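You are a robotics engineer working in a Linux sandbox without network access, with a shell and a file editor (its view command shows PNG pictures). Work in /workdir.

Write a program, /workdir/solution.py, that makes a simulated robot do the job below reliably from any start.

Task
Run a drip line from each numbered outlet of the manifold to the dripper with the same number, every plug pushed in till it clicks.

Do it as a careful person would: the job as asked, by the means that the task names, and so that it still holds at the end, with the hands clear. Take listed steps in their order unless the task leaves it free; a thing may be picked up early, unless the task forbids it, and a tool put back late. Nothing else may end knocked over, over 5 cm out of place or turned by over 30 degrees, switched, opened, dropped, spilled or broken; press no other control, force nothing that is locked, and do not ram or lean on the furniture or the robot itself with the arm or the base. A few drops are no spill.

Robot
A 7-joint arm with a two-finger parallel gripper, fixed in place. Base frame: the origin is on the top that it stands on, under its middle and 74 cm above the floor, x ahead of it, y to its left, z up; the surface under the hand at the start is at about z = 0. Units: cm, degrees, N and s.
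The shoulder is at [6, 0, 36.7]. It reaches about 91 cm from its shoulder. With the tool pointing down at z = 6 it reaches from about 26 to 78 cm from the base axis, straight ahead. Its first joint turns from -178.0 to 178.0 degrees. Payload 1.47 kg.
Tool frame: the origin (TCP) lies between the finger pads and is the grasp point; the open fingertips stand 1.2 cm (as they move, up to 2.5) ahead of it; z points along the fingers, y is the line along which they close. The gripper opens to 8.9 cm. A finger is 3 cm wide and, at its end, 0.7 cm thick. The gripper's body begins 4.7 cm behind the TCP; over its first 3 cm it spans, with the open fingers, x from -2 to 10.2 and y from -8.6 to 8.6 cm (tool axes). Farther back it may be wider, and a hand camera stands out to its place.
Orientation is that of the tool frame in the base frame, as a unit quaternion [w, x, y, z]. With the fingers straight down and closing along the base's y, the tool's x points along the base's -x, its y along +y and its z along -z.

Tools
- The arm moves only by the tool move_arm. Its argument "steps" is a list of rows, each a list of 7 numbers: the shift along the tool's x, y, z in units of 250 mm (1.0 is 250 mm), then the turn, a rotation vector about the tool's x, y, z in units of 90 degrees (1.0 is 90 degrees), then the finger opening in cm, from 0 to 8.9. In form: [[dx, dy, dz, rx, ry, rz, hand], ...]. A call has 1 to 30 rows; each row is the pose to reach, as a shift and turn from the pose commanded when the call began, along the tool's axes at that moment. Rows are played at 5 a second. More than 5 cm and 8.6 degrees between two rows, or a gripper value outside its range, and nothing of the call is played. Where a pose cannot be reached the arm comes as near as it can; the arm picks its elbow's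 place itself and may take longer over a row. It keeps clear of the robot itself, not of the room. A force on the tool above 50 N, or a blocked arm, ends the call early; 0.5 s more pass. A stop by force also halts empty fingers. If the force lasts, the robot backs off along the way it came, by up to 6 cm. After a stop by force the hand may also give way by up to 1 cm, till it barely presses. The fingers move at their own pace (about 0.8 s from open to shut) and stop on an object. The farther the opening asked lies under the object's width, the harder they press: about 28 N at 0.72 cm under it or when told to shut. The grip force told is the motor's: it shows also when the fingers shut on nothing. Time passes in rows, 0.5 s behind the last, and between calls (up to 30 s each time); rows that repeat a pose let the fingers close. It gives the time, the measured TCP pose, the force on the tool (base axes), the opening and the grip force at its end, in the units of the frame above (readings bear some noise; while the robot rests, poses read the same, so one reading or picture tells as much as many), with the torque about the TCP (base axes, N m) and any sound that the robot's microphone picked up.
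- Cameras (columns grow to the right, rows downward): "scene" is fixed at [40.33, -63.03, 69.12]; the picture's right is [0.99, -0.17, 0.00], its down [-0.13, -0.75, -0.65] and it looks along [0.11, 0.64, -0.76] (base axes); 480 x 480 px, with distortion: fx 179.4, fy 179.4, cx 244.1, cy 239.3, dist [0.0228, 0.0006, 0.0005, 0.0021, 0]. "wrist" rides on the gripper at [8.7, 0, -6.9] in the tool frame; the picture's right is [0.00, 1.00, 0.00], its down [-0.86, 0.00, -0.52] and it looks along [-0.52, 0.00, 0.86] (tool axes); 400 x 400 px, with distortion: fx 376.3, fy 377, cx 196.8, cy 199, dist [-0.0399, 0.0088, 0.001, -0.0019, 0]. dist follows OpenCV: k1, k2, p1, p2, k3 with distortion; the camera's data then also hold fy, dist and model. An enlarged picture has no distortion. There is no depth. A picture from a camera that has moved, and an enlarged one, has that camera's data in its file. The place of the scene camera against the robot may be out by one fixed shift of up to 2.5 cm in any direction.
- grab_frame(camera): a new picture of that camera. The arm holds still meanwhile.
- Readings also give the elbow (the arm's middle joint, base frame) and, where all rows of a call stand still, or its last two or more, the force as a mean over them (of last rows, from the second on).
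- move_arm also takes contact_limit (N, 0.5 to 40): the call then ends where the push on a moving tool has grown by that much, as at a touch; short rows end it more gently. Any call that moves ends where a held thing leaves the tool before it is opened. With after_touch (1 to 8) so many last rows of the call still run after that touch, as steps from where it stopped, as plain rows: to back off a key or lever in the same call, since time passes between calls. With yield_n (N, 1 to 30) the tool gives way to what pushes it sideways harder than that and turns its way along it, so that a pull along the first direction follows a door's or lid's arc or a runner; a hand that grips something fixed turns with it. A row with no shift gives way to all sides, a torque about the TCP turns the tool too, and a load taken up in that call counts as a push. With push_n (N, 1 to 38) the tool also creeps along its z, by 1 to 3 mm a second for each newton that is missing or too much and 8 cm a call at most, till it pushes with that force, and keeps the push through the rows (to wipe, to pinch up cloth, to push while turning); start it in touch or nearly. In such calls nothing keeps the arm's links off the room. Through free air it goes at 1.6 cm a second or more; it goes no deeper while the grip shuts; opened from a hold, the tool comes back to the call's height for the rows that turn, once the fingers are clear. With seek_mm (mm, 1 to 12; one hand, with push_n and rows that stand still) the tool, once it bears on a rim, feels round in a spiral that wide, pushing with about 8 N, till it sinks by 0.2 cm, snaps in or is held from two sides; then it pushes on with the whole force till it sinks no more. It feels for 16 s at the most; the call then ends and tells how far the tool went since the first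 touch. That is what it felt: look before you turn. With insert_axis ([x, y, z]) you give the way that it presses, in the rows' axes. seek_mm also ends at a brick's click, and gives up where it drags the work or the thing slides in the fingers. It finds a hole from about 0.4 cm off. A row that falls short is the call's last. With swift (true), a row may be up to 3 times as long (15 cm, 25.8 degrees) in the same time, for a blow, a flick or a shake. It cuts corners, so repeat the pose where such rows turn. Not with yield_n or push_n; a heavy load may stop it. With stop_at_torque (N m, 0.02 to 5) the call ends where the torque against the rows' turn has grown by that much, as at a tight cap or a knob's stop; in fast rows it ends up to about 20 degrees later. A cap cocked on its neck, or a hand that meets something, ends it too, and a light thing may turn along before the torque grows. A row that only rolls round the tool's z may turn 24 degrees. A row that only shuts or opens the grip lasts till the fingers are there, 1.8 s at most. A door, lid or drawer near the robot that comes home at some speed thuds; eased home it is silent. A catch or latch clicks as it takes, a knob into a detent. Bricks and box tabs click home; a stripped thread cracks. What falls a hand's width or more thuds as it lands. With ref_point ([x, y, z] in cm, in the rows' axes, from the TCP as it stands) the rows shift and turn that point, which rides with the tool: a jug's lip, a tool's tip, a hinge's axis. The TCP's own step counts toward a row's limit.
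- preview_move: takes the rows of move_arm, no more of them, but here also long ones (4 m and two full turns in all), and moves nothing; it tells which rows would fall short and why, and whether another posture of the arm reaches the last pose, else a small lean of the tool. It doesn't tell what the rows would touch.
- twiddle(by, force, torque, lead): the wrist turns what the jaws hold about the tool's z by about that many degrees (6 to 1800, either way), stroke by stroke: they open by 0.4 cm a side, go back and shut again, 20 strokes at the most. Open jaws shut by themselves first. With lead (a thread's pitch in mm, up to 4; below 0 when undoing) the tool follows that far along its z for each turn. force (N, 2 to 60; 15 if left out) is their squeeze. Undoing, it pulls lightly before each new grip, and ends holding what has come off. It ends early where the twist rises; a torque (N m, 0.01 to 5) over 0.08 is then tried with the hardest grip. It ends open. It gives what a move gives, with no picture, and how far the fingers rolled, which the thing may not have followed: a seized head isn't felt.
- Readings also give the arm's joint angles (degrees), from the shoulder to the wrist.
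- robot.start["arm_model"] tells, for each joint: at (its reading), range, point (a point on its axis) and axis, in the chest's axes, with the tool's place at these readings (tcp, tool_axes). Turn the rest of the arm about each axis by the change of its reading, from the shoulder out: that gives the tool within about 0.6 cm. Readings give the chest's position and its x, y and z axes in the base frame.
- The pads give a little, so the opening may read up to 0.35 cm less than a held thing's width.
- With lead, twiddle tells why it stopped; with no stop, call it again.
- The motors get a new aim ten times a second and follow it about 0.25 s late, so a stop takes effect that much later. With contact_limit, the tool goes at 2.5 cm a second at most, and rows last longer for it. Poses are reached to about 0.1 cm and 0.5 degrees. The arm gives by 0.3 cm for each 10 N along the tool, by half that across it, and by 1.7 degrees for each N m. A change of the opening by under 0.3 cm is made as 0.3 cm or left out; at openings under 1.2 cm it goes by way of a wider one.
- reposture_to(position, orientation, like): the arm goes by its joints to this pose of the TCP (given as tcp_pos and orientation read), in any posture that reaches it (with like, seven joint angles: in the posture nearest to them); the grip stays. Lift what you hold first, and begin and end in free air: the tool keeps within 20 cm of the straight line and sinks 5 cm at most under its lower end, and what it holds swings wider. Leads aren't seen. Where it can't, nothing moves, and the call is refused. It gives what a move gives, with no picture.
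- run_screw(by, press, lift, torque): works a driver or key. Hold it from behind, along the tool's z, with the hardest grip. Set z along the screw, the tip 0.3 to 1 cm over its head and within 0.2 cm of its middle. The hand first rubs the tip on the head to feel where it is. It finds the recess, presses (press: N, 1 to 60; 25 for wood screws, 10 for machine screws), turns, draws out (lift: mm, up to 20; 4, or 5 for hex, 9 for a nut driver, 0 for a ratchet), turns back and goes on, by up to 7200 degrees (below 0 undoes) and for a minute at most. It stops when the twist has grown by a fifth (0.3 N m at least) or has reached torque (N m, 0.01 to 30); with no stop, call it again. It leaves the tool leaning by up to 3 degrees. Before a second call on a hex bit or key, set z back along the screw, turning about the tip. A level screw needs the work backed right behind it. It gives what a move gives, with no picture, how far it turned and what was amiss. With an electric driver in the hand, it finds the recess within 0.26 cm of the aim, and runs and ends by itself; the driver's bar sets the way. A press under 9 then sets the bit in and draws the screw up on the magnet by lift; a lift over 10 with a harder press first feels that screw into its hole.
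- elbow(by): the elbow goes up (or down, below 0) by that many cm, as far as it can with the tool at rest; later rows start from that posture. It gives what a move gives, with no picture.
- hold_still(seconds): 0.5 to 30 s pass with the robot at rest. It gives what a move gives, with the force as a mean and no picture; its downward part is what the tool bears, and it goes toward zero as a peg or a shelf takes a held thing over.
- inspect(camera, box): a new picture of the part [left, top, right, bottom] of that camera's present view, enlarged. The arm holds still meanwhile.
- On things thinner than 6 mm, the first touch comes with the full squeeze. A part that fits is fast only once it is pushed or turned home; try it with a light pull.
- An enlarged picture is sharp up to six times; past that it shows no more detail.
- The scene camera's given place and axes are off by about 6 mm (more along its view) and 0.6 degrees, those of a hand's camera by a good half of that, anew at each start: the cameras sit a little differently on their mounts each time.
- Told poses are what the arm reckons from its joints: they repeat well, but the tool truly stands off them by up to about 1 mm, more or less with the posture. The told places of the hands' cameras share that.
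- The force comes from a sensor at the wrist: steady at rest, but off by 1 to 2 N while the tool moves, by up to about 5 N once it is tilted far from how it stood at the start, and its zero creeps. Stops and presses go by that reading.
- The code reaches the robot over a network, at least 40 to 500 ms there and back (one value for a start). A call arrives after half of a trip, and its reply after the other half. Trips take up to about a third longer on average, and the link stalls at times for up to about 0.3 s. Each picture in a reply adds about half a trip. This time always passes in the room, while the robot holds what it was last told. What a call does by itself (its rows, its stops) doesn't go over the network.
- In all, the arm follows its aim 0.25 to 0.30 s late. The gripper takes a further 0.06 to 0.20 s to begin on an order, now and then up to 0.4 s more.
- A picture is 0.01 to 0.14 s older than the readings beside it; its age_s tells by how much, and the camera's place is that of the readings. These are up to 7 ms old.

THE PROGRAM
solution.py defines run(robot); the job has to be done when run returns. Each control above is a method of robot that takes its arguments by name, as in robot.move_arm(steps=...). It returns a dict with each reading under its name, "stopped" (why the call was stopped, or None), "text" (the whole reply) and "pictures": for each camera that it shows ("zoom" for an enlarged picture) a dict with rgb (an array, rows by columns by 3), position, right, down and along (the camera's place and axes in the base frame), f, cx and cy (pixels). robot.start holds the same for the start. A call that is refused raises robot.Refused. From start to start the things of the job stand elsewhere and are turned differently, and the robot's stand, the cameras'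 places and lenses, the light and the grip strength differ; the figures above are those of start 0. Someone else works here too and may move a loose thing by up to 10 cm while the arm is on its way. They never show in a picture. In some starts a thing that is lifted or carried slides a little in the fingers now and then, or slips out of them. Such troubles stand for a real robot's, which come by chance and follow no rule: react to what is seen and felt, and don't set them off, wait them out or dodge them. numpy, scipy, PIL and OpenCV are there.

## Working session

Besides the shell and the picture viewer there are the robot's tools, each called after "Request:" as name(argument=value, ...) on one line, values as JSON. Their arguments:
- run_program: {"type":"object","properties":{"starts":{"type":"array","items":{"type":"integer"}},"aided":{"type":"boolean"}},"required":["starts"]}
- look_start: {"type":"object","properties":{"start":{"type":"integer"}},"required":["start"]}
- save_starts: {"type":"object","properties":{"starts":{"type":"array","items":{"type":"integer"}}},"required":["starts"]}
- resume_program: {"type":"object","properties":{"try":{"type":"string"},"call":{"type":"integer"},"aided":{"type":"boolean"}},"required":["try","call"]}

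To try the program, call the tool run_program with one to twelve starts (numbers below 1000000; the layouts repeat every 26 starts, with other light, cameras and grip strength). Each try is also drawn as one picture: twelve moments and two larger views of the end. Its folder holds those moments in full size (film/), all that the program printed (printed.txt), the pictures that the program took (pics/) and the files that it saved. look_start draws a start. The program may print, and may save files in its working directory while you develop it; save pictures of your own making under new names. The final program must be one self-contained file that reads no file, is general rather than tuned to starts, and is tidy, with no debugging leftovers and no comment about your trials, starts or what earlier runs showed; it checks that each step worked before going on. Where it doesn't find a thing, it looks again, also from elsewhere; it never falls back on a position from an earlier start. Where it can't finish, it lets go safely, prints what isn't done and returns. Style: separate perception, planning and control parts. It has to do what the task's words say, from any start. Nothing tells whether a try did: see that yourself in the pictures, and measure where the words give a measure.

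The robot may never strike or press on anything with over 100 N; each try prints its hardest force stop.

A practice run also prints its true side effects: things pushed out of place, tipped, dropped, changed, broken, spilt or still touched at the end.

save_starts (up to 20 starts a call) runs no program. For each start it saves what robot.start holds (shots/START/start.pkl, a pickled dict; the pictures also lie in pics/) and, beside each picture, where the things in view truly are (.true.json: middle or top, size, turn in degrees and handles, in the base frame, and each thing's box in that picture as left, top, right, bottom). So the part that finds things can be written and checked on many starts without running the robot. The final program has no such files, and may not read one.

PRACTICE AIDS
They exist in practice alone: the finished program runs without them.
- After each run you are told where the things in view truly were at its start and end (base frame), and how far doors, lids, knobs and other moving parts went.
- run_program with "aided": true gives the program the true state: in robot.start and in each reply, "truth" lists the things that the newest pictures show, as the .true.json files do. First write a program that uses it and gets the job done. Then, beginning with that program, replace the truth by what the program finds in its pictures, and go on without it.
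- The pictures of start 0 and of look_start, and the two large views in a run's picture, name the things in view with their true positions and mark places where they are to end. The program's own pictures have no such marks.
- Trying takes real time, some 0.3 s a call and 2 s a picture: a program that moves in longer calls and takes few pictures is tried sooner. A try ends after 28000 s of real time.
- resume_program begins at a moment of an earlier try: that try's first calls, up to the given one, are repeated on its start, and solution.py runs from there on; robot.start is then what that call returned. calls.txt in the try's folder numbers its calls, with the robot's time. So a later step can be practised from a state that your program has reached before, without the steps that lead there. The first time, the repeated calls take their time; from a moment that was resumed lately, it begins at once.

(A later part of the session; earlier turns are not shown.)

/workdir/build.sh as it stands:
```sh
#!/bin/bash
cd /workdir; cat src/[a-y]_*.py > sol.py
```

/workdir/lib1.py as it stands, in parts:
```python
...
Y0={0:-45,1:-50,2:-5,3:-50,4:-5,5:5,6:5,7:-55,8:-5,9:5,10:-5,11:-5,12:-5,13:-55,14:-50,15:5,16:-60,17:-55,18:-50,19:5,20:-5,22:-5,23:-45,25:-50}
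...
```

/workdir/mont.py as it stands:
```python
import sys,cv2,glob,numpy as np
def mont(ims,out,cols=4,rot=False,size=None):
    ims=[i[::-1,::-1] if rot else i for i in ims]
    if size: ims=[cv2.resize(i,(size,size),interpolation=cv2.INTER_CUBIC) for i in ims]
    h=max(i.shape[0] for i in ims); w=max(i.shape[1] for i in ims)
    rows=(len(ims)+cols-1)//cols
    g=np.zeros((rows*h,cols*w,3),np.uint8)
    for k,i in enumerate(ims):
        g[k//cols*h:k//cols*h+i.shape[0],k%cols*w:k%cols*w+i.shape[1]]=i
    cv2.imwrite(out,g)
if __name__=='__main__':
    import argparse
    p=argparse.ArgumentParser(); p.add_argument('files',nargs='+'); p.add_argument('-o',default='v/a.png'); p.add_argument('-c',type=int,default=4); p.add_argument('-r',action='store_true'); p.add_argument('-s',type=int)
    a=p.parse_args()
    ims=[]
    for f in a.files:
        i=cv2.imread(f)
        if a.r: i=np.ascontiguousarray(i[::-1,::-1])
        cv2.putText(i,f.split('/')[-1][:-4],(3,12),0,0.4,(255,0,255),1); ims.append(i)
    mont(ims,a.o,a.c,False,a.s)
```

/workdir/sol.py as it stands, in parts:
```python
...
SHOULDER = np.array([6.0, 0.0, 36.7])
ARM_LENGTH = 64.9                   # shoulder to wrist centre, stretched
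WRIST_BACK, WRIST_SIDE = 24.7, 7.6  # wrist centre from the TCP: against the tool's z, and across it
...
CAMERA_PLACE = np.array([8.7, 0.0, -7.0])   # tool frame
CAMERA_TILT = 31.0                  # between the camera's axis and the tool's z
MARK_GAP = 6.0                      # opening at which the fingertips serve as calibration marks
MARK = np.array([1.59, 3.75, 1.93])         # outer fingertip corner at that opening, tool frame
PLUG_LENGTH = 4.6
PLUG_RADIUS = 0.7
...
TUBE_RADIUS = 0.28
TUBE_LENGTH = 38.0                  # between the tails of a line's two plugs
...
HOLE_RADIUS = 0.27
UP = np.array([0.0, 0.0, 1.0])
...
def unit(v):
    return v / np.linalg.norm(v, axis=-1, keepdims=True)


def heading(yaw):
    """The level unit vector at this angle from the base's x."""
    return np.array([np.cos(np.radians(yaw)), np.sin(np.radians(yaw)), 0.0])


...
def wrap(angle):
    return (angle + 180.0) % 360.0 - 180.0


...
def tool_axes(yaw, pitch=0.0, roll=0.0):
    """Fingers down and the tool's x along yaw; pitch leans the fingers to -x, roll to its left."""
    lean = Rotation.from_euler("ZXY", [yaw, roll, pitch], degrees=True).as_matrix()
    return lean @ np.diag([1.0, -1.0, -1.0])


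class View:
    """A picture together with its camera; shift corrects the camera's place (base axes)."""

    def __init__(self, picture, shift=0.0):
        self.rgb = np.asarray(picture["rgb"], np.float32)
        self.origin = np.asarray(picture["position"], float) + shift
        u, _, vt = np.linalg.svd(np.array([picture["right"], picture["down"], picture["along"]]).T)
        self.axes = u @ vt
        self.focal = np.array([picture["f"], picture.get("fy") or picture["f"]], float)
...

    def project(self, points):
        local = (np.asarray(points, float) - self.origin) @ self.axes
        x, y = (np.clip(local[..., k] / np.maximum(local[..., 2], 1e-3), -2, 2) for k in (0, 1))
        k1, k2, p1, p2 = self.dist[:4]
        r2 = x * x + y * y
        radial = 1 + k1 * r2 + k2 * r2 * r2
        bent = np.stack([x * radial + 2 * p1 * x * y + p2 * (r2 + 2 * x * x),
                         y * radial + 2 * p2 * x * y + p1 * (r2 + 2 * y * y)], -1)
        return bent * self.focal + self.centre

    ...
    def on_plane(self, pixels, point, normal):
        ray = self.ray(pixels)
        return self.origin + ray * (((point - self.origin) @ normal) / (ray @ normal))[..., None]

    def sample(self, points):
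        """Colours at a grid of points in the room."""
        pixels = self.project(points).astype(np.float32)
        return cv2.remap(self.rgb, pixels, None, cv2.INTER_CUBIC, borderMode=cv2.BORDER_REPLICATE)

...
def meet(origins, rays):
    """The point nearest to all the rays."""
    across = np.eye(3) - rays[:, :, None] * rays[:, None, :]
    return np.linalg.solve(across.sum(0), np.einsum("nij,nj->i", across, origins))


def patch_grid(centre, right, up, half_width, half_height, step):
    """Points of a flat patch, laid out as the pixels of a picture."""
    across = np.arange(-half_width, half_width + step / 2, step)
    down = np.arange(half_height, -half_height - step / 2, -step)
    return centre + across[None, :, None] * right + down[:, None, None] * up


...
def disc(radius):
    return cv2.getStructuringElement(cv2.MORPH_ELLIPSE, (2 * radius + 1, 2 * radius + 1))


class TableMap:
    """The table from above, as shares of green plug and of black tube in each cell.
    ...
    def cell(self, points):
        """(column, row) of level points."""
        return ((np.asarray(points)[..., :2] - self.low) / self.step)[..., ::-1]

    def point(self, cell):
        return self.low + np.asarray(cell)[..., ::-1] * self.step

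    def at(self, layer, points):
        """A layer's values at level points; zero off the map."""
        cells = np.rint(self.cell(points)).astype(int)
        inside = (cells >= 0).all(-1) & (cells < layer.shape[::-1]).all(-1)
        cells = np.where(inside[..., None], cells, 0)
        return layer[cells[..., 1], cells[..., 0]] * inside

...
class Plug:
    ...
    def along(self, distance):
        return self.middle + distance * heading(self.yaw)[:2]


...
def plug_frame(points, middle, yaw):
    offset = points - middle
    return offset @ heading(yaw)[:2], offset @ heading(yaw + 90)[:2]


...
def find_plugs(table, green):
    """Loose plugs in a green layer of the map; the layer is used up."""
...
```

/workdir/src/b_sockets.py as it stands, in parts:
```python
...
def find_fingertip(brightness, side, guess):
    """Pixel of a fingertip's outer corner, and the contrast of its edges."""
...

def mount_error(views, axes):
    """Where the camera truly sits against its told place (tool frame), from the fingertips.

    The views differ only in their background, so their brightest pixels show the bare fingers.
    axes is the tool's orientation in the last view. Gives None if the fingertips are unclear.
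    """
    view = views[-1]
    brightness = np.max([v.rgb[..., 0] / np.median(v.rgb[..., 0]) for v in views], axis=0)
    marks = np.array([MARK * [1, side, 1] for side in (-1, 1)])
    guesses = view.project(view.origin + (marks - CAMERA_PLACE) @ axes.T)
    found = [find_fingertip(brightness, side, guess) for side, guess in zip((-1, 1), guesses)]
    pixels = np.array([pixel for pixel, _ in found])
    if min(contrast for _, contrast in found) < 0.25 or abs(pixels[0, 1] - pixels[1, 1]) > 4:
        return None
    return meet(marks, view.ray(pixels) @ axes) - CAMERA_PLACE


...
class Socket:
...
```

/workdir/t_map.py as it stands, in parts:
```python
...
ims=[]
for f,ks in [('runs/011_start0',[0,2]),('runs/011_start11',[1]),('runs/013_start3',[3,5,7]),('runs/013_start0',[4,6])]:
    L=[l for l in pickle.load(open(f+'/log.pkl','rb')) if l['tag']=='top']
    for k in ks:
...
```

View /workdir/v/a.png

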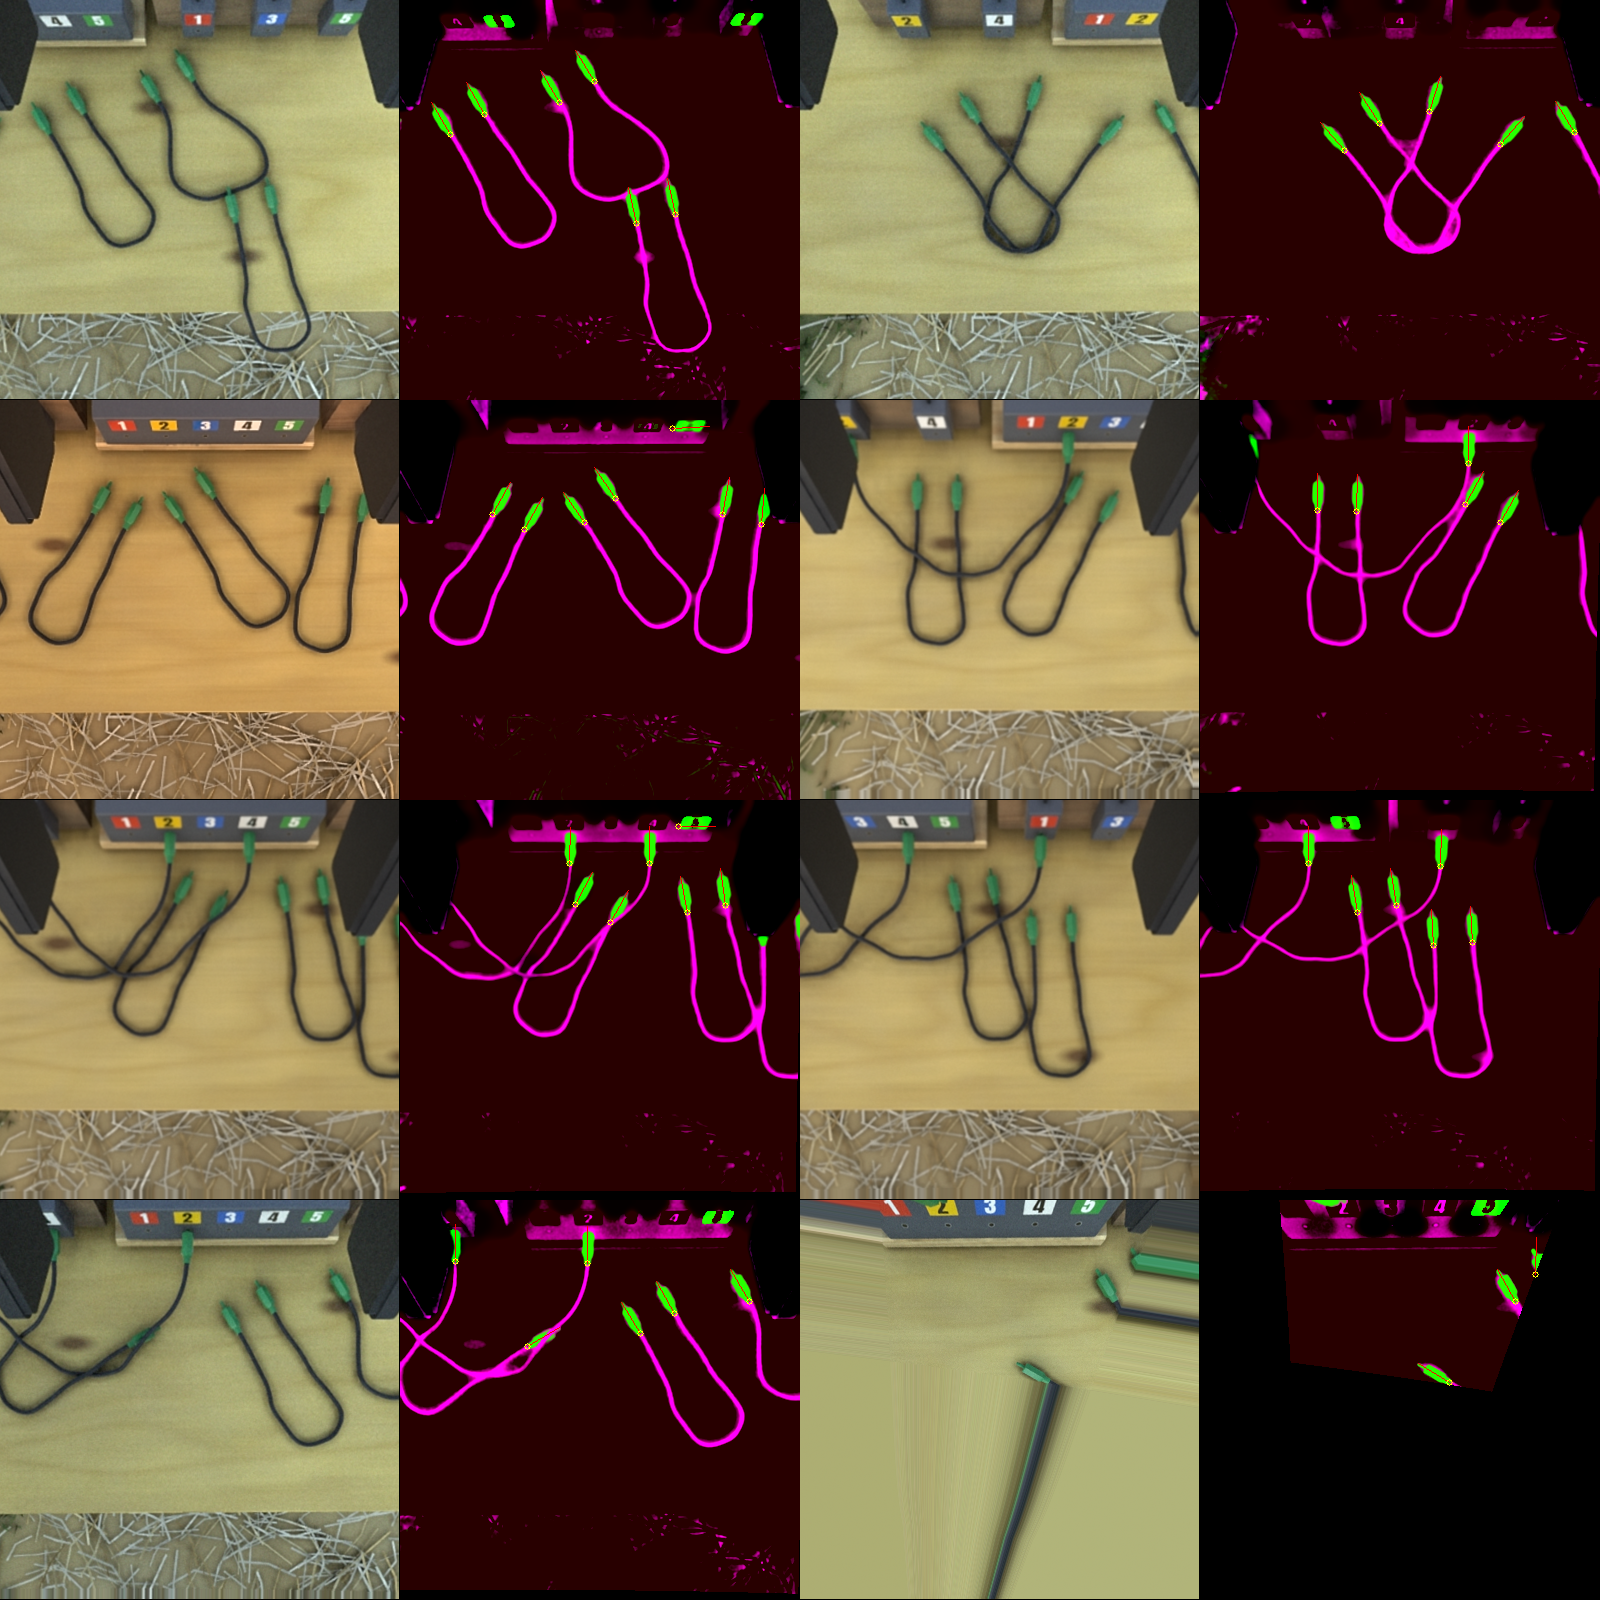

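```bash
cd /workdir && cat > src/d_trace.py <<'E'

@dataclass(eq=False)
class Line:
    """A way that a tube may take on the map, from the tail of one plug to that of another."""
    ends: tuple
    path: np.ndarray
    cost: float

    def other(self, plug):
        return self.ends[1] if plug is self.ends[0] else self.ends[0]

    def path_from(self, plug):
        return self.path if plug is self.ends[0] else self.path[::-1]


TRACE_STEP = 0.75
TRACE_TURNS = np.arange(-36.0, 36.1, 6.0)


def miss_layer(table):
    """The cost of a tube passing each cell: none on a tube, a little where it could be hidden."""
    tube = cv2.GaussianBlur(table.tube, (0, 0), 0.17 / table.step)
    hidden = np.maximum(cv2.dilate(table.green, disc(1)), 1 - table.open)
    return np.minimum(np.clip(1.5 * (0.85 - tube), 0, None), 1.3 - 1.05 * hidden).astype(np.float32)


def follow_tube(table, miss, plug):
    """Beam search along the tube behind a plug. For each step: places, yaws, costs and parents."""
    side = heading(plug.yaw + 90)[:2]
    places = np.repeat(plug.along(PLUG_LENGTH / 2) + np.array([[-0.15], [0.0], [0.15]]) * side, 3, axis=0)
    yaws, bends, costs = plug.yaw + np.tile([-6.0, 0.0, 6.0], 3), np.zeros(9), np.zeros(9)
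    steps = [(places, yaws, costs, None)]
    for _ in range(round(1.22 * TUBE_LENGTH / TRACE_STEP)):
        parents = np.repeat(np.arange(len(costs)), len(TRACE_TURNS))
        turns = np.tile(TRACE_TURNS, len(costs))
        yaws = yaws[parents] + turns
        stride = TRACE_STEP * np.stack([np.cos(np.radians(yaws)), np.sin(np.radians(yaws))], -1)
        missed = sum(1.3 - table.at(1.3 - miss, places[parents] + share * stride) for share in (0.5, 1.0)) / 2
        costs = costs[parents] + missed + (turns / 36) ** 2 + 0.5 * ((turns - bends[parents]) / 36) ** 2
        places = places[parents] + stride
        order = np.argsort(costs)
        order = order[costs[order] < costs[order[0]] + 7]
        bins = np.rint(np.c_[places[order] / 0.2, yaws[order] % 360 / 9]).astype(np.int64) @ [1 << 22, 1 << 8, 1]
        keep = order[np.sort(np.unique(bins, return_index=True)[1])][:1200]
        places, yaws, bends, costs = places[keep], yaws[keep], turns[keep], costs[keep]
        steps.append((places, yaws, costs, parents[keep]))
    return steps


def path_to(steps, count, index):
    path = []
    for places, _, _, parents in steps[count::-1]:
        path.append(places[index])
        index = None if parents is None else parents[index]
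    return np.array(path[::-1])


def apparent_length(table, a, b):
    """A tube that hangs from sockets is nearer to the camera and looks longer."""
    height = (TUBE_RADIUS, 1.3, 3.0)[(a.socket is not None) + (b.socket is not None)]
    return TUBE_LENGTH * (table.eye[2] - PLUG_RADIUS) / (table.eye[2] - height)


def lines_between(table, steps, a, b):
    """The cheapest ways, of about the right length, by which the search from a arrives at b."""
    tail, lines = b.along(PLUG_LENGTH / 2), []
    for count in range(len(steps) * 2 // 3, len(steps)):
        places, yaws, costs, _ = steps[count]
        short, aside = plug_frame(places, tail, b.yaw)
        error = count * TRACE_STEP + short - apparent_length(table, a, b)
        total = costs + (aside / 0.35) ** 2 + (wrap(yaws - b.yaw - 180) / 30) ** 2 + np.minimum((error / 1.3) ** 2, 1.5 * np.abs(error))
        total[(np.abs(short - 0.2) > TRACE_STEP / 2) | (np.abs(aside) > 0.8)] = np.inf
        best = int(np.argmin(total))
        if np.isfinite(total[best]):
            lines.append(Line((a, b), path_to(steps, count, best), float(total[best])))
    distinct = []
    for line in sorted(lines, key=lambda item: item.cost):
        if all(cKDTree(other.path).query(line.path)[0].max() > 1.0 for other in distinct):
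            distinct.append(line)
    return distinct[:2]


def trace_lines(table, plugs, expected):
    """Which plugs belong together: ways to explain the tubes on the map, the best one first.

    Each is a (cost, lines) pair. expected holds pairs of sockets that were joined on purpose.
    """
    miss = miss_layer(table)
    searches = {plug: follow_tube(table, miss, plug) for plug in plugs}
    options = [line for a in plugs for b in plugs if a is not b for line in lines_between(table, searches[a], a, b)]
    for line in options:
        line.cost -= 4.0 * ({end.socket for end in line.ends} in expected)
    cells = np.argwhere((table.tube * table.open)[::2, ::2] > 0.8) * 2
    marks = table.point(cells[:, ::-1])
    dense = {line: np.concatenate([line.path, (line.path[1:] + line.path[:-1]) / 2]) for line in options}
    covers = {line: cKDTree(dense[line]).query(marks, distance_upper_bound=1)[0] < 0.42 for line in options}
    worth = 1.2 * (2 * table.step) ** 2
    solutions = []

    def extend(free, lines, cost, covered):
        if not free:
            solutions.append((cost - worth * covered.sum(), lines))
            return
        fitting = [line for line in options if free[0] in line.ends and line.other(free[0]) in free]
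        for line in sorted(fitting, key=lambda item: item.cost)[:5]:
            rest = [plug for plug in free if plug not in line.ends]
            extend(rest, lines + [line], cost + line.cost, covered | covers[line])
        extend(free[1:], lines, cost + 4.0, covered)

    extend(list(plugs), [], 0.0, np.zeros(len(marks), bool))
    return sorted(solutions, key=lambda item: item[0])

E
./build.sh
cat > t_tr.py <<'E'
import pickle,glob,time,sys
from sol import *
from mont import mont
np.set_printoptions(precision=2,suppress=True,linewidth=200)
ims=[]
COL=[(0,0,255),(255,0,0),(0,255,255),(255,0,255),(255,255,0)]
for f,ks in [('runs/011_start0',[0,2]),('runs/011_start11',[1]),('runs/011_start5',[1]),('runs/011_start2',[0]),('runs/013_start3',[3,4]),('runs/014_start3',[1]),('runs/014_start0',[1]),('runs/014_start5',[1]),('runs/014_start7',[1]),('runs/011_start7',[0])]:
    L=[l for l in pickle.load(open(f+'/log.pkl','rb')) if l['tag']=='top']
    for k in ks:
        v=View(L[k]['pic']); t=time.time()
        m=TableMap([v],[26,v.origin[1]-25],[76,v.origin[1]+25],0.125)
        g=m.green.copy(); g[:int(4/0.125)]=0; g[int(44/.125):]=0
        P=find_plugs(m,g); S=trace_lines(m,P,[])
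        im=np.ascontiguousarray(v.sample(patch_grid(np.array([51,v.origin[1],.7]),heading(90),heading(180),25,25,0.125))[...,::-1].clip(0,255).astype(np.uint8))
        for l,c in zip(S[0][1],COL): cv2.polylines(im,[np.rint(m.cell(l.path)).astype(np.int32)],False,c,1)
        ims+=[im]
        print('%.1f'%(time.time()-t),len(S),[(round(l.cost,1),round(float((len(l.path)-1)*TRACE_STEP+np.linalg.norm(l.path[-1]-l.ends[1].along(2.3))),1)) for l in S[0][1]])
mont(ims,'v/a.png',cols=4)
E
python3 t_tr.py
```

```text
2.8 27 [(4.7, 38.5), (3.7, 38.5), (8.4, 38.3)]
2.6 29 [(3.0, 37.9), (5.2, 38.3)]
2.9 71 [(4.1, 37.6), (3.4, 37.7), (3.1, 37.3)]
2.9 90 [(3.6, 38.0), (3.2, 38.0), (3.0, 37.8)]
2.4 27 [(5.0, 38.3), (4.4, 38.0), (3.6, 37.8)]
2.4 28 [(7.1, 37.6), (6.4, 37.6)]
2.5 45 [(7.3, 37.6), (8.5, 37.6)]
3.0 116 [(13.7, 39.2), (6.7, 37.5), (8.1, 37.1)]
3.5 15 [(7.9, 39.9), (2.7, 37.7)]
3.2 84 [(5.4, 39.4), (3.5, 38.4), (3.3, 37.7)]
3.3 27 [(9.6, 39.8), (3.1, 38.4), (3.1, 38.0)]
3.5 102 [(4.5, 38.6), (4.9, 38.3), (5.7, 38.0)]
```

View /workdir/v/a.png

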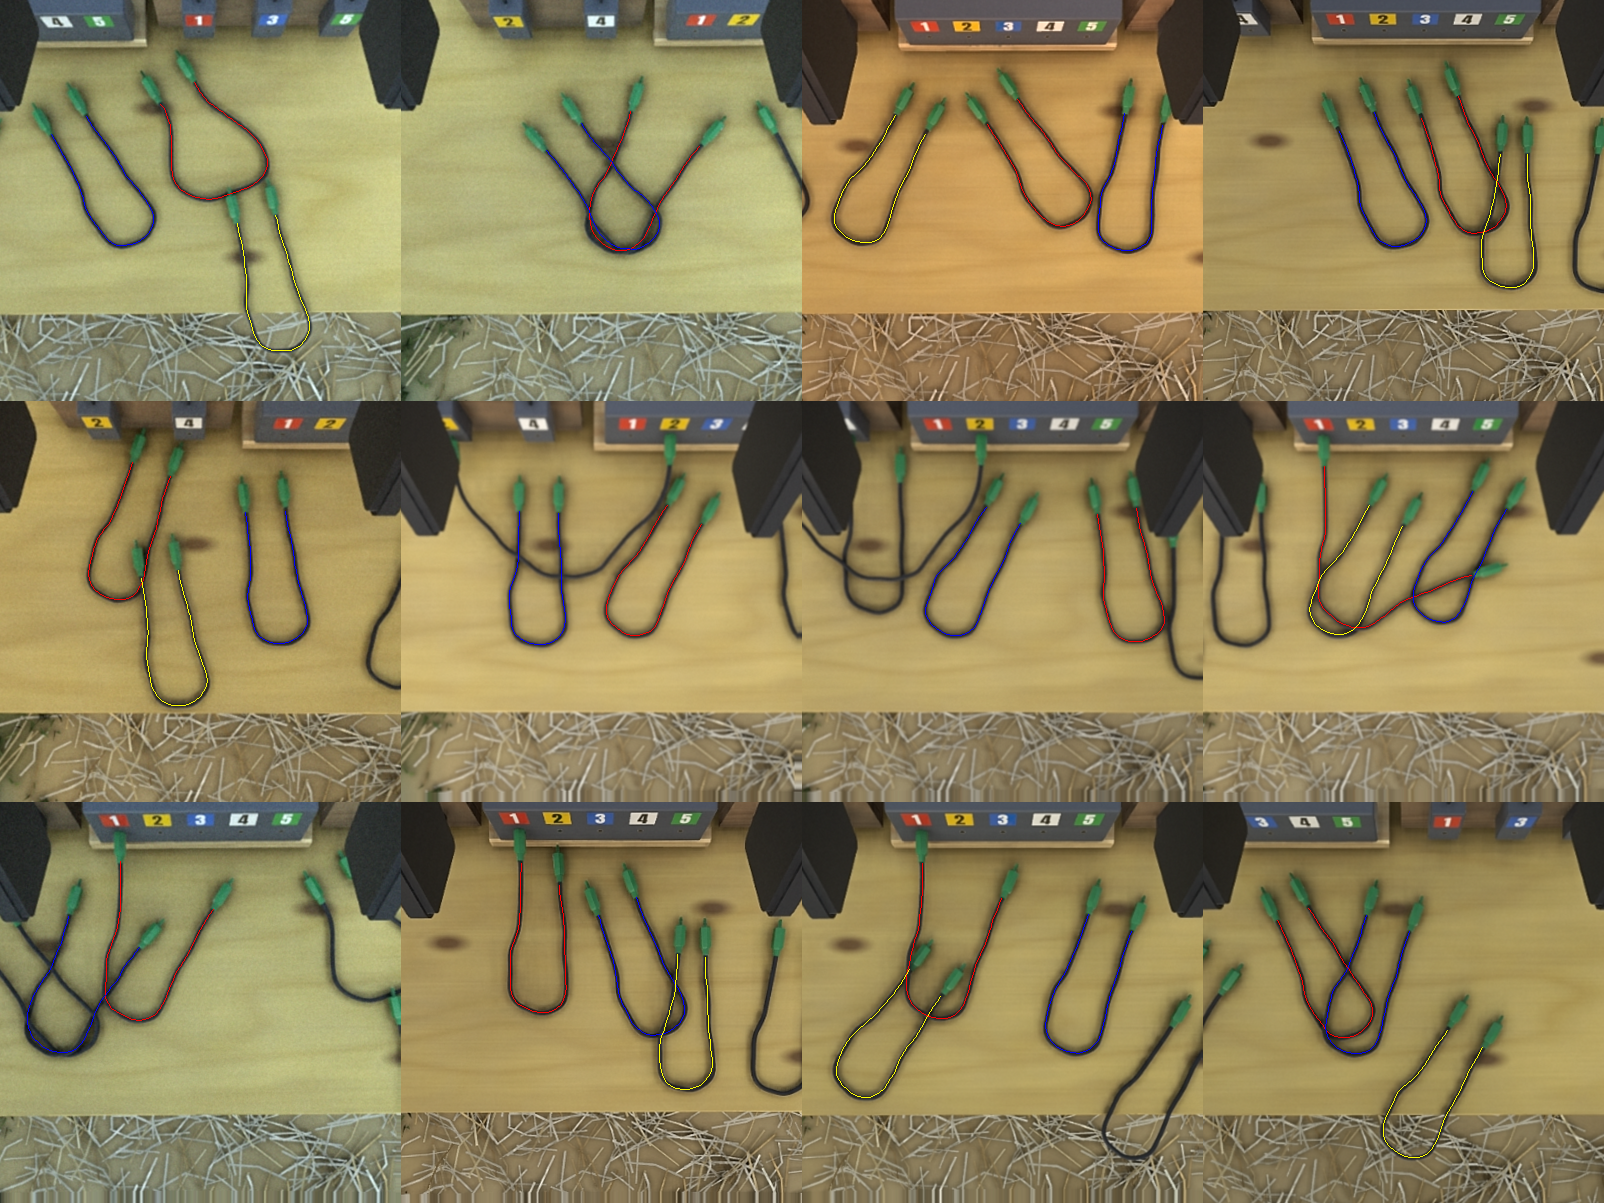

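```bash
cd /workdir && cat > t_reach.py <<'E'
import json,glob,pickle
from sol import *
from lib1 import lines
from mont import mont
np.set_printoptions(precision=2,suppress=True,linewidth=200)
def slack(p,R):
    v=p-WRIST_BACK*R[:,2]-SHOULDER; a=v@R[:,2]
    return ARM_LENGTH-np.hypot(a,np.linalg.norm(v-a*R[:,2])-WRIST_SIDE)
out=[]
for s in range(26):
    T=json.load(open(glob.glob(f'shots/{s}/pics/*scene.true.json')[0]))['things']
    for l in lines(T):
        sl=[slack(np.array(t['centre'])+[1,0,2],tool_axes(0)) for t in l]
        if sl and min(sl)<4: out.append((s,[round(float(x),1) for x in sl]))
print(out)
for y in (55,60,63,71): print(y,[round(slack(np.array([36,y,6.5]),tool_axes(0,0,r)),1) for r in (0,5,10,15,20,25,30)])
L=pickle.load(open('runs/011_start1/log.pkl','rb')); ims=[]
for l in L[:2]:
    v=View(l['pic'],0)
    im=np.ascontiguousarray(v.sample(patch_grid(np.array([31,v.origin[1],1.4]),heading(90),heading(180),20,6,0.04))[...,::-1].clip(0,255).astype(np.uint8))
    for x in range(26,37): cv2.putText(im,'-%d'%x,(500,int((x-25)/.04)+4),0,0.4,(0,0,255))
    ims.append(im)
mont(ims,'v/a.png',cols=1)
E
python3 t_reach.py
```

```text
[(4, [5.5, 1.6]), (5, [3.1, -1.4]), (6, [4.1, -0.7]), (7, [1.7, 5.3]), (12, [6.0, 2.1]), (14, [2.5, 16.2]), (15, [5.4, -1.3]), (17, [3.4, 9.7]), (19, [5.2, 0.6]), (20, [6.9, 2.4])]
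55 [np.float64(9.6), np.float64(11.4), np.float64(13.0), np.float64(14.6), np.float64(15.9), np.float64(17.2), np.float64(18.2)]
60 [np.float64(5.2), np.float64(7.0), np.float64(8.7), np.float64(10.3), np.float64(11.7), np.float64(13.0), np.float64(14.1)]
63 [np.float64(2.5), np.float64(4.3), np.float64(6.1), np.float64(7.7), np.float64(9.1), np.float64(10.4), np.float64(11.5)]
71 [np.float64(-4.8), np.float64(-2.9), np.float64(-1.1), np.float64(0.5), np.float64(2.1), np.float64(3.4), np.float64(4.6)]
```

View /workdir/v/a.png

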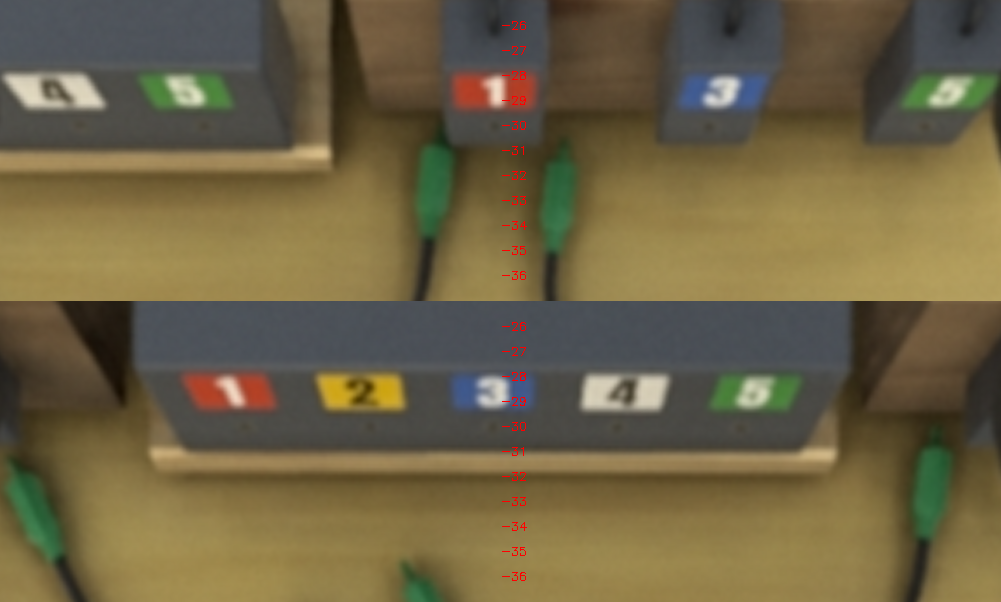

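```bash
cd /workdir && python3 - <<'E'
s=open('src/a_head.py').read()
s=s.replace('CAMERA_TILT = 31.0 ','CAMERA_TILT = 31.14')
a=s.index('class View:'); b=s.index('    def project')
s=s[:a]+'''@dataclass
class Mount:
    """How the hand camera truly sits against its told pose, in its own axes."""
    shift: np.ndarray = field(default_factory=lambda: np.zeros(3))
    turn: np.ndarray = field(default_factory=lambda: np.eye(3))


class View:
    """A picture of the hand camera, with the camera's pose and that of the tool."""

    def __init__(self, picture, mount):
        self.picture = picture
        self.rgb = np.asarray(picture["rgb"], np.float32)
        u, _, vt = np.linalg.svd(np.array([picture["right"], picture["down"], picture["along"]]).T)
        told_origin, told_axes = np.asarray(picture["position"], float), u @ vt
        self.origin, self.axes = told_origin + told_axes @ mount.shift, told_axes @ mount.turn
        self.tool = told_axes @ CAMERA_AXES.T
        self.tcp = told_origin - self.tool @ CAMERA_PLACE
        self.focal = np.array([picture["f"], picture.get("fy") or picture["f"]], float)
        self.centre = np.array([picture["cx"], picture["cy"]], float)
        dist = picture.get("dist")
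        self.dist = np.zeros(5) if dist is None else np.asarray(dist, float)

    def from_tool(self, points):
        return self.tcp + points @ self.tool.T

'''+s[b:]
s=s.replace('''MARK_GAP =''','''CAMERA_AXES = Rotation.from_euler("YZ", [-CAMERA_TILT, 90], degrees=True).as_matrix()
MARK_GAP =''')
open('src/a_head.py','w').write(s)
s=open('src/b_sockets.py').read()
a=s.index('def mount_error'); b=s.index('# ====',a)
s=s[:a]+'''def mount_from_fingers(views):
    """The camera's true place, from the fingertips at MARK_GAP; None if they are unclear.

    The views differ only in their background, so their brightest pixels show the bare fingers.
    """
    view = views[-1]
    brightness = np.max([v.rgb[..., 0] / np.median(v.rgb[..., 0]) for v in views], axis=0)
    marks = view.from_tool(np.array([MARK * [1, side, 1] for side in (-1, 1)]))
    found = [find_fingertip(brightness, side, guess) for side, guess in zip((-1, 1), view.project(marks))]
    pixels = np.array([pixel for pixel, _ in found])
    if min(contrast for _, contrast in found) < 0.25 or abs(pixels[0, 1] - pixels[1, 1]) > 4:
        return None
    return Mount((meet(marks, view.ray(pixels)) - view.origin) @ view.axes)


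'''+s[b:]
open('src/b_sockets.py','w').write(s)
E
cat > src/e_close.py <<'E'

# ======================================================================================
# Perception: close range
# ======================================================================================

def find_hole(view, socket):
    """The middle of the white ring round a socket's hole, or None."""
    step, side = 0.025, np.cross(UP, socket.normal)
    grid = patch_grid(socket.hole, side, UP, 1.0, 1.2, step)
    white = view.sample(grid).min(-1)
    radius = np.hypot(*np.mgrid[-17:18, -17:18]) * step
    ring = np.exp(-((radius - HOLE_RADIUS) / 0.03) ** 2)
    round_it = np.exp(-((np.abs(radius - HOLE_RADIUS) - 0.09) / 0.03) ** 2)
    kernel = (ring / ring.sum() - round_it / round_it.sum()).astype(np.float32)
    score = cv2.matchTemplate(np.minimum(white, 3 * np.median(white)), kernel, cv2.TM_CCORR)
    _, best, _, (column, row) = cv2.minMaxLoc(score)
    if best < 0.3 * np.median(white):
        return None
    ray = unit(grid[row + 17, column + 17] - view.origin)
    return view.origin + ray * ((socket.hole - view.origin) @ ray)


def plug_ends(view, middle, axis):
    """Pixels of the far and of the near end of the green plug that lies about there, or None."""
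    red, green, blue = cv2.GaussianBlur(view.rgb, (0, 0), 1.2).transpose(2, 0, 1)
    mask = ((green > 1.4 * red + 5) & (green > 1.15 * blue)).astype(np.uint8)
    _, labels = cv2.connectedComponents(cv2.morphologyEx(mask, cv2.MORPH_OPEN, disc(2)))
    spine = np.rint(view.project(middle + np.linspace(-1.5, 1.5, 30)[:, None] * axis)).astype(int)
    spine = np.clip(spine, 0, np.array(mask.shape[::-1]) - 1)
    votes = np.bincount(labels[spine[:, 1], spine[:, 0]], minlength=2)[1:]
    if votes.max() < 8:
        return None
    body = labels == 1 + np.argmax(votes)
    scale = view.focal[0] / np.linalg.norm(middle - view.origin)
    rows = np.flatnonzero(body.any(1))

    def centre(first, last):
        return np.nonzero(body[max(round(first), 0):round(last)])[1].mean()

    far = np.array([centre(rows[-1] - 0.15 * scale, rows[-1] + 1), rows[-1] + 0.5])
    column = centre(rows[0], rows[0] + 0.45 * scale)
    core = body[:, round(column - 0.06 * scale):round(column + 0.06 * scale) + 1].mean(1) > 0.5
    if not core.any() or rows[-1] >= len(body) - 1 or core[0]:
        return None
    return far, np.array([column, np.argmax(core) - 0.5])


def end_marks(middle, axis):
    """The points of a held plug that plug_ends sees, in the tool frame."""
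    top = unit(np.cross([0.0, 1.0, 0.0], axis))
    return np.array([middle - PLUG_LENGTH / 2 * axis + TIP_RADIUS * top, middle + PLUG_LENGTH / 2 * axis + TUBE_RADIUS * top])

E
sed -i 's/^TUBE_RADIUS/TIP_RADIUS = 0.14\nTUBE_RADIUS/' src/a_head.py
./build.sh
cat > t_close.py <<'E'
import pickle,glob,time,sys
from sol import *
from mont import mont
from lib1 import Y0
np.set_printoptions(precision=2,suppress=True,linewidth=200)
print(CAMERA_AXES.T)
ims=[]
for f in ['runs/013_start0','runs/013_start3']+['runs/014_start%d'%k for k in (0,2,3,5)]:
    st=int(f.split('start')[1]); l=[l for l in pickle.load(open(f'runs/011_start{st}/log.pkl','rb')) if l['tag']=='finger'][0]
    m=mount_from_fingers([View(l['pic'],Mount())])
    for l in pickle.load(open(f+'/log.pkl','rb')):
        if l['tag']!=('hand' if '013' in f else 'pre'): continue
        v=View(l['pic'],m)
        off=np.array([0,10,20.8,25.4,30,34.6,39.2,50,58,66])+Y0[st]; y=off[np.argmin(abs(off-v.tcp[1]))]
        so=Socket('',None,np.array([31.65,y,4.5]),heading(0)); h=find_hole(v,so)
        T=[t for t in l['truth'] if t['name']!='drip line']; t=min(T,key=lambda t:np.linalg.norm(t['centre']-v.tcp)); c=np.array(t['centre'])
        e=plug_ends(v,v.from_tool(np.array([-0.7,0,2.0])),v.tool[:,0])
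        im=np.ascontiguousarray(l['pic']['rgb'][...,::-1])
        if h is not None: cv2.circle(im,tuple(np.rint(v.project(h)).astype(int)),2,(0,0,255),-1)
        s=''
        if e is not None:
            for p in e: cv2.circle(im,tuple(np.rint(p).astype(int)),2,(255,0,255),-1)
            s=(v.on_plane(e[0],c+TIP_RADIUS*UP,UP)-c,v.on_plane(e[1],c+TUBE_RADIUS*UP,UP)-c)
        print(st,None if h is None else h-so.hole,c,t['tilt'],*s,l['state']['finger_gap'])
        ims.append(im[::-1,::-1][:,100:300])
mont(ims,'v/a.png',cols=8)
E
python3 t_close.py
```

```text
[[ 0.    1.    0.  ]
 [-0.86  0.   -0.52]
 [-0.52  0.    0.86]]
0 None [ 35.3 -45.1   4.7] 86 [-2.07 -0.01  0.14] [ 2.27 -0.02  0.28] 1.24
0 None [ 35.2 -19.7   4.6] 88 [-2.17 -0.04  0.14] [ 2.31 -0.01  0.28] 1.29
0 [-0.01 -0.08  0.02] [ 35.1 -35.    4.5] 91 [-2.4  -0.09  0.14] [ 2.34 -0.08  0.28] 1.2
0 [-0.04  0.    0.05] [ 35.9 -13.8   1.9] 38 0.55
0 None [ 32.9 -14.7   2. ] 29 0.48
0 None [ 33.3 -26.1   1.6] 49 0.87
0 None [34.1  3.3  0.7] 90 0.0
0 [-0.04 -0.07  0.05] [ 35.1 -15.1   4.5] 89 [-2.32 -0.06  0.14] [ 2.34 -0.08  0.28] 1.2
0 [-0.07  0.03  0.1 ] [35.2 20.9  4.6] 90 [-2.34  0.03  0.14] [2.35 0.06 0.28] 1.2
0 [-0.04 -0.05  0.05] [35.3 -5.9  4.6] 90 [-2.31 -0.01  0.14] [2.38 0.   0.28] 1.29
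3 [-0.02 -0.08  0.03] [ 35.1 -50.1   4.5] 90 1.2
3 [-0.05 -0.08  0.06] [ 34.7 -24.6   4.4] 90 [-2.36 -0.06  0.14] [ 2.38 -0.09  0.28] 1.2
3 [-0.04 -0.08  0.05] [ 35.2 -40.    4.7] 91 [-2.33 -0.04  0.14] [ 2.41 -0.05  0.28] 1.2
3 [-0.06 -0.08  0.08] [ 35.2 -15.4   4.6] 90 [-2.39 -0.1   0.14] [ 2.36 -0.11  0.28] 1.25
3 [-0.06 -0.08  0.08] [35.3  0.   4.2] 93 1.32
3 [-0.04 -0.05  0.05] [ 35.2 -29.3   4.5] 88 [-2.13 -0.04  0.14] [ 2.36 -0.04  0.28] 1.25
3 [-0.06 -0.05  0.08] [35.1  8.   4.5] 90 [-2.35 -0.06  0.14] [ 2.33 -0.11  0.28] 1.2
3 None [ 32.7 -24.6   4.5] 91 0.0
3 [-0.07 -0.05  0.1 ] [35.1 15.9  4.6] 90 [-2.32 -0.01  0.14] [ 2.41 -0.04  0.28] 1.2
3 None [ 32.7 -15.4   4.4] 92 0.0
0 [-0.04 -0.05  0.05] [ 34.5 -24.3   4.5] 90 1.2
0 [-0.05 -0.03  0.07] [34.5 -5.8  4.5] 90 [-2.32 -0.02  0.14] [ 2.32 -0.02  0.28] 1.29
2 [-0.05  0.1   0.06] [34.5 15.9  4.5] 90 1.21
2 [-0.04  0.1   0.05] [34.6 34.2  4.5] 89 [-2.28  0.12  0.14] [2.31 0.08 0.28] 1.24
3 [-0.04 -0.03  0.05] [ 34.6 -29.2   4.6] 90 1.2
3 [-0.06 -0.03  0.08] [ 34.4 -10.8   4.2] 86 1.27
5 [-0.02  0.05  0.03] [34.5 25.7  4.5] 90 1.2
5 [-0.02  0.05  0.03] [34.6 44.2  4.5] 90 [-2.22  0.07  0.14] [2.44 0.08 0.28] 1.28
```

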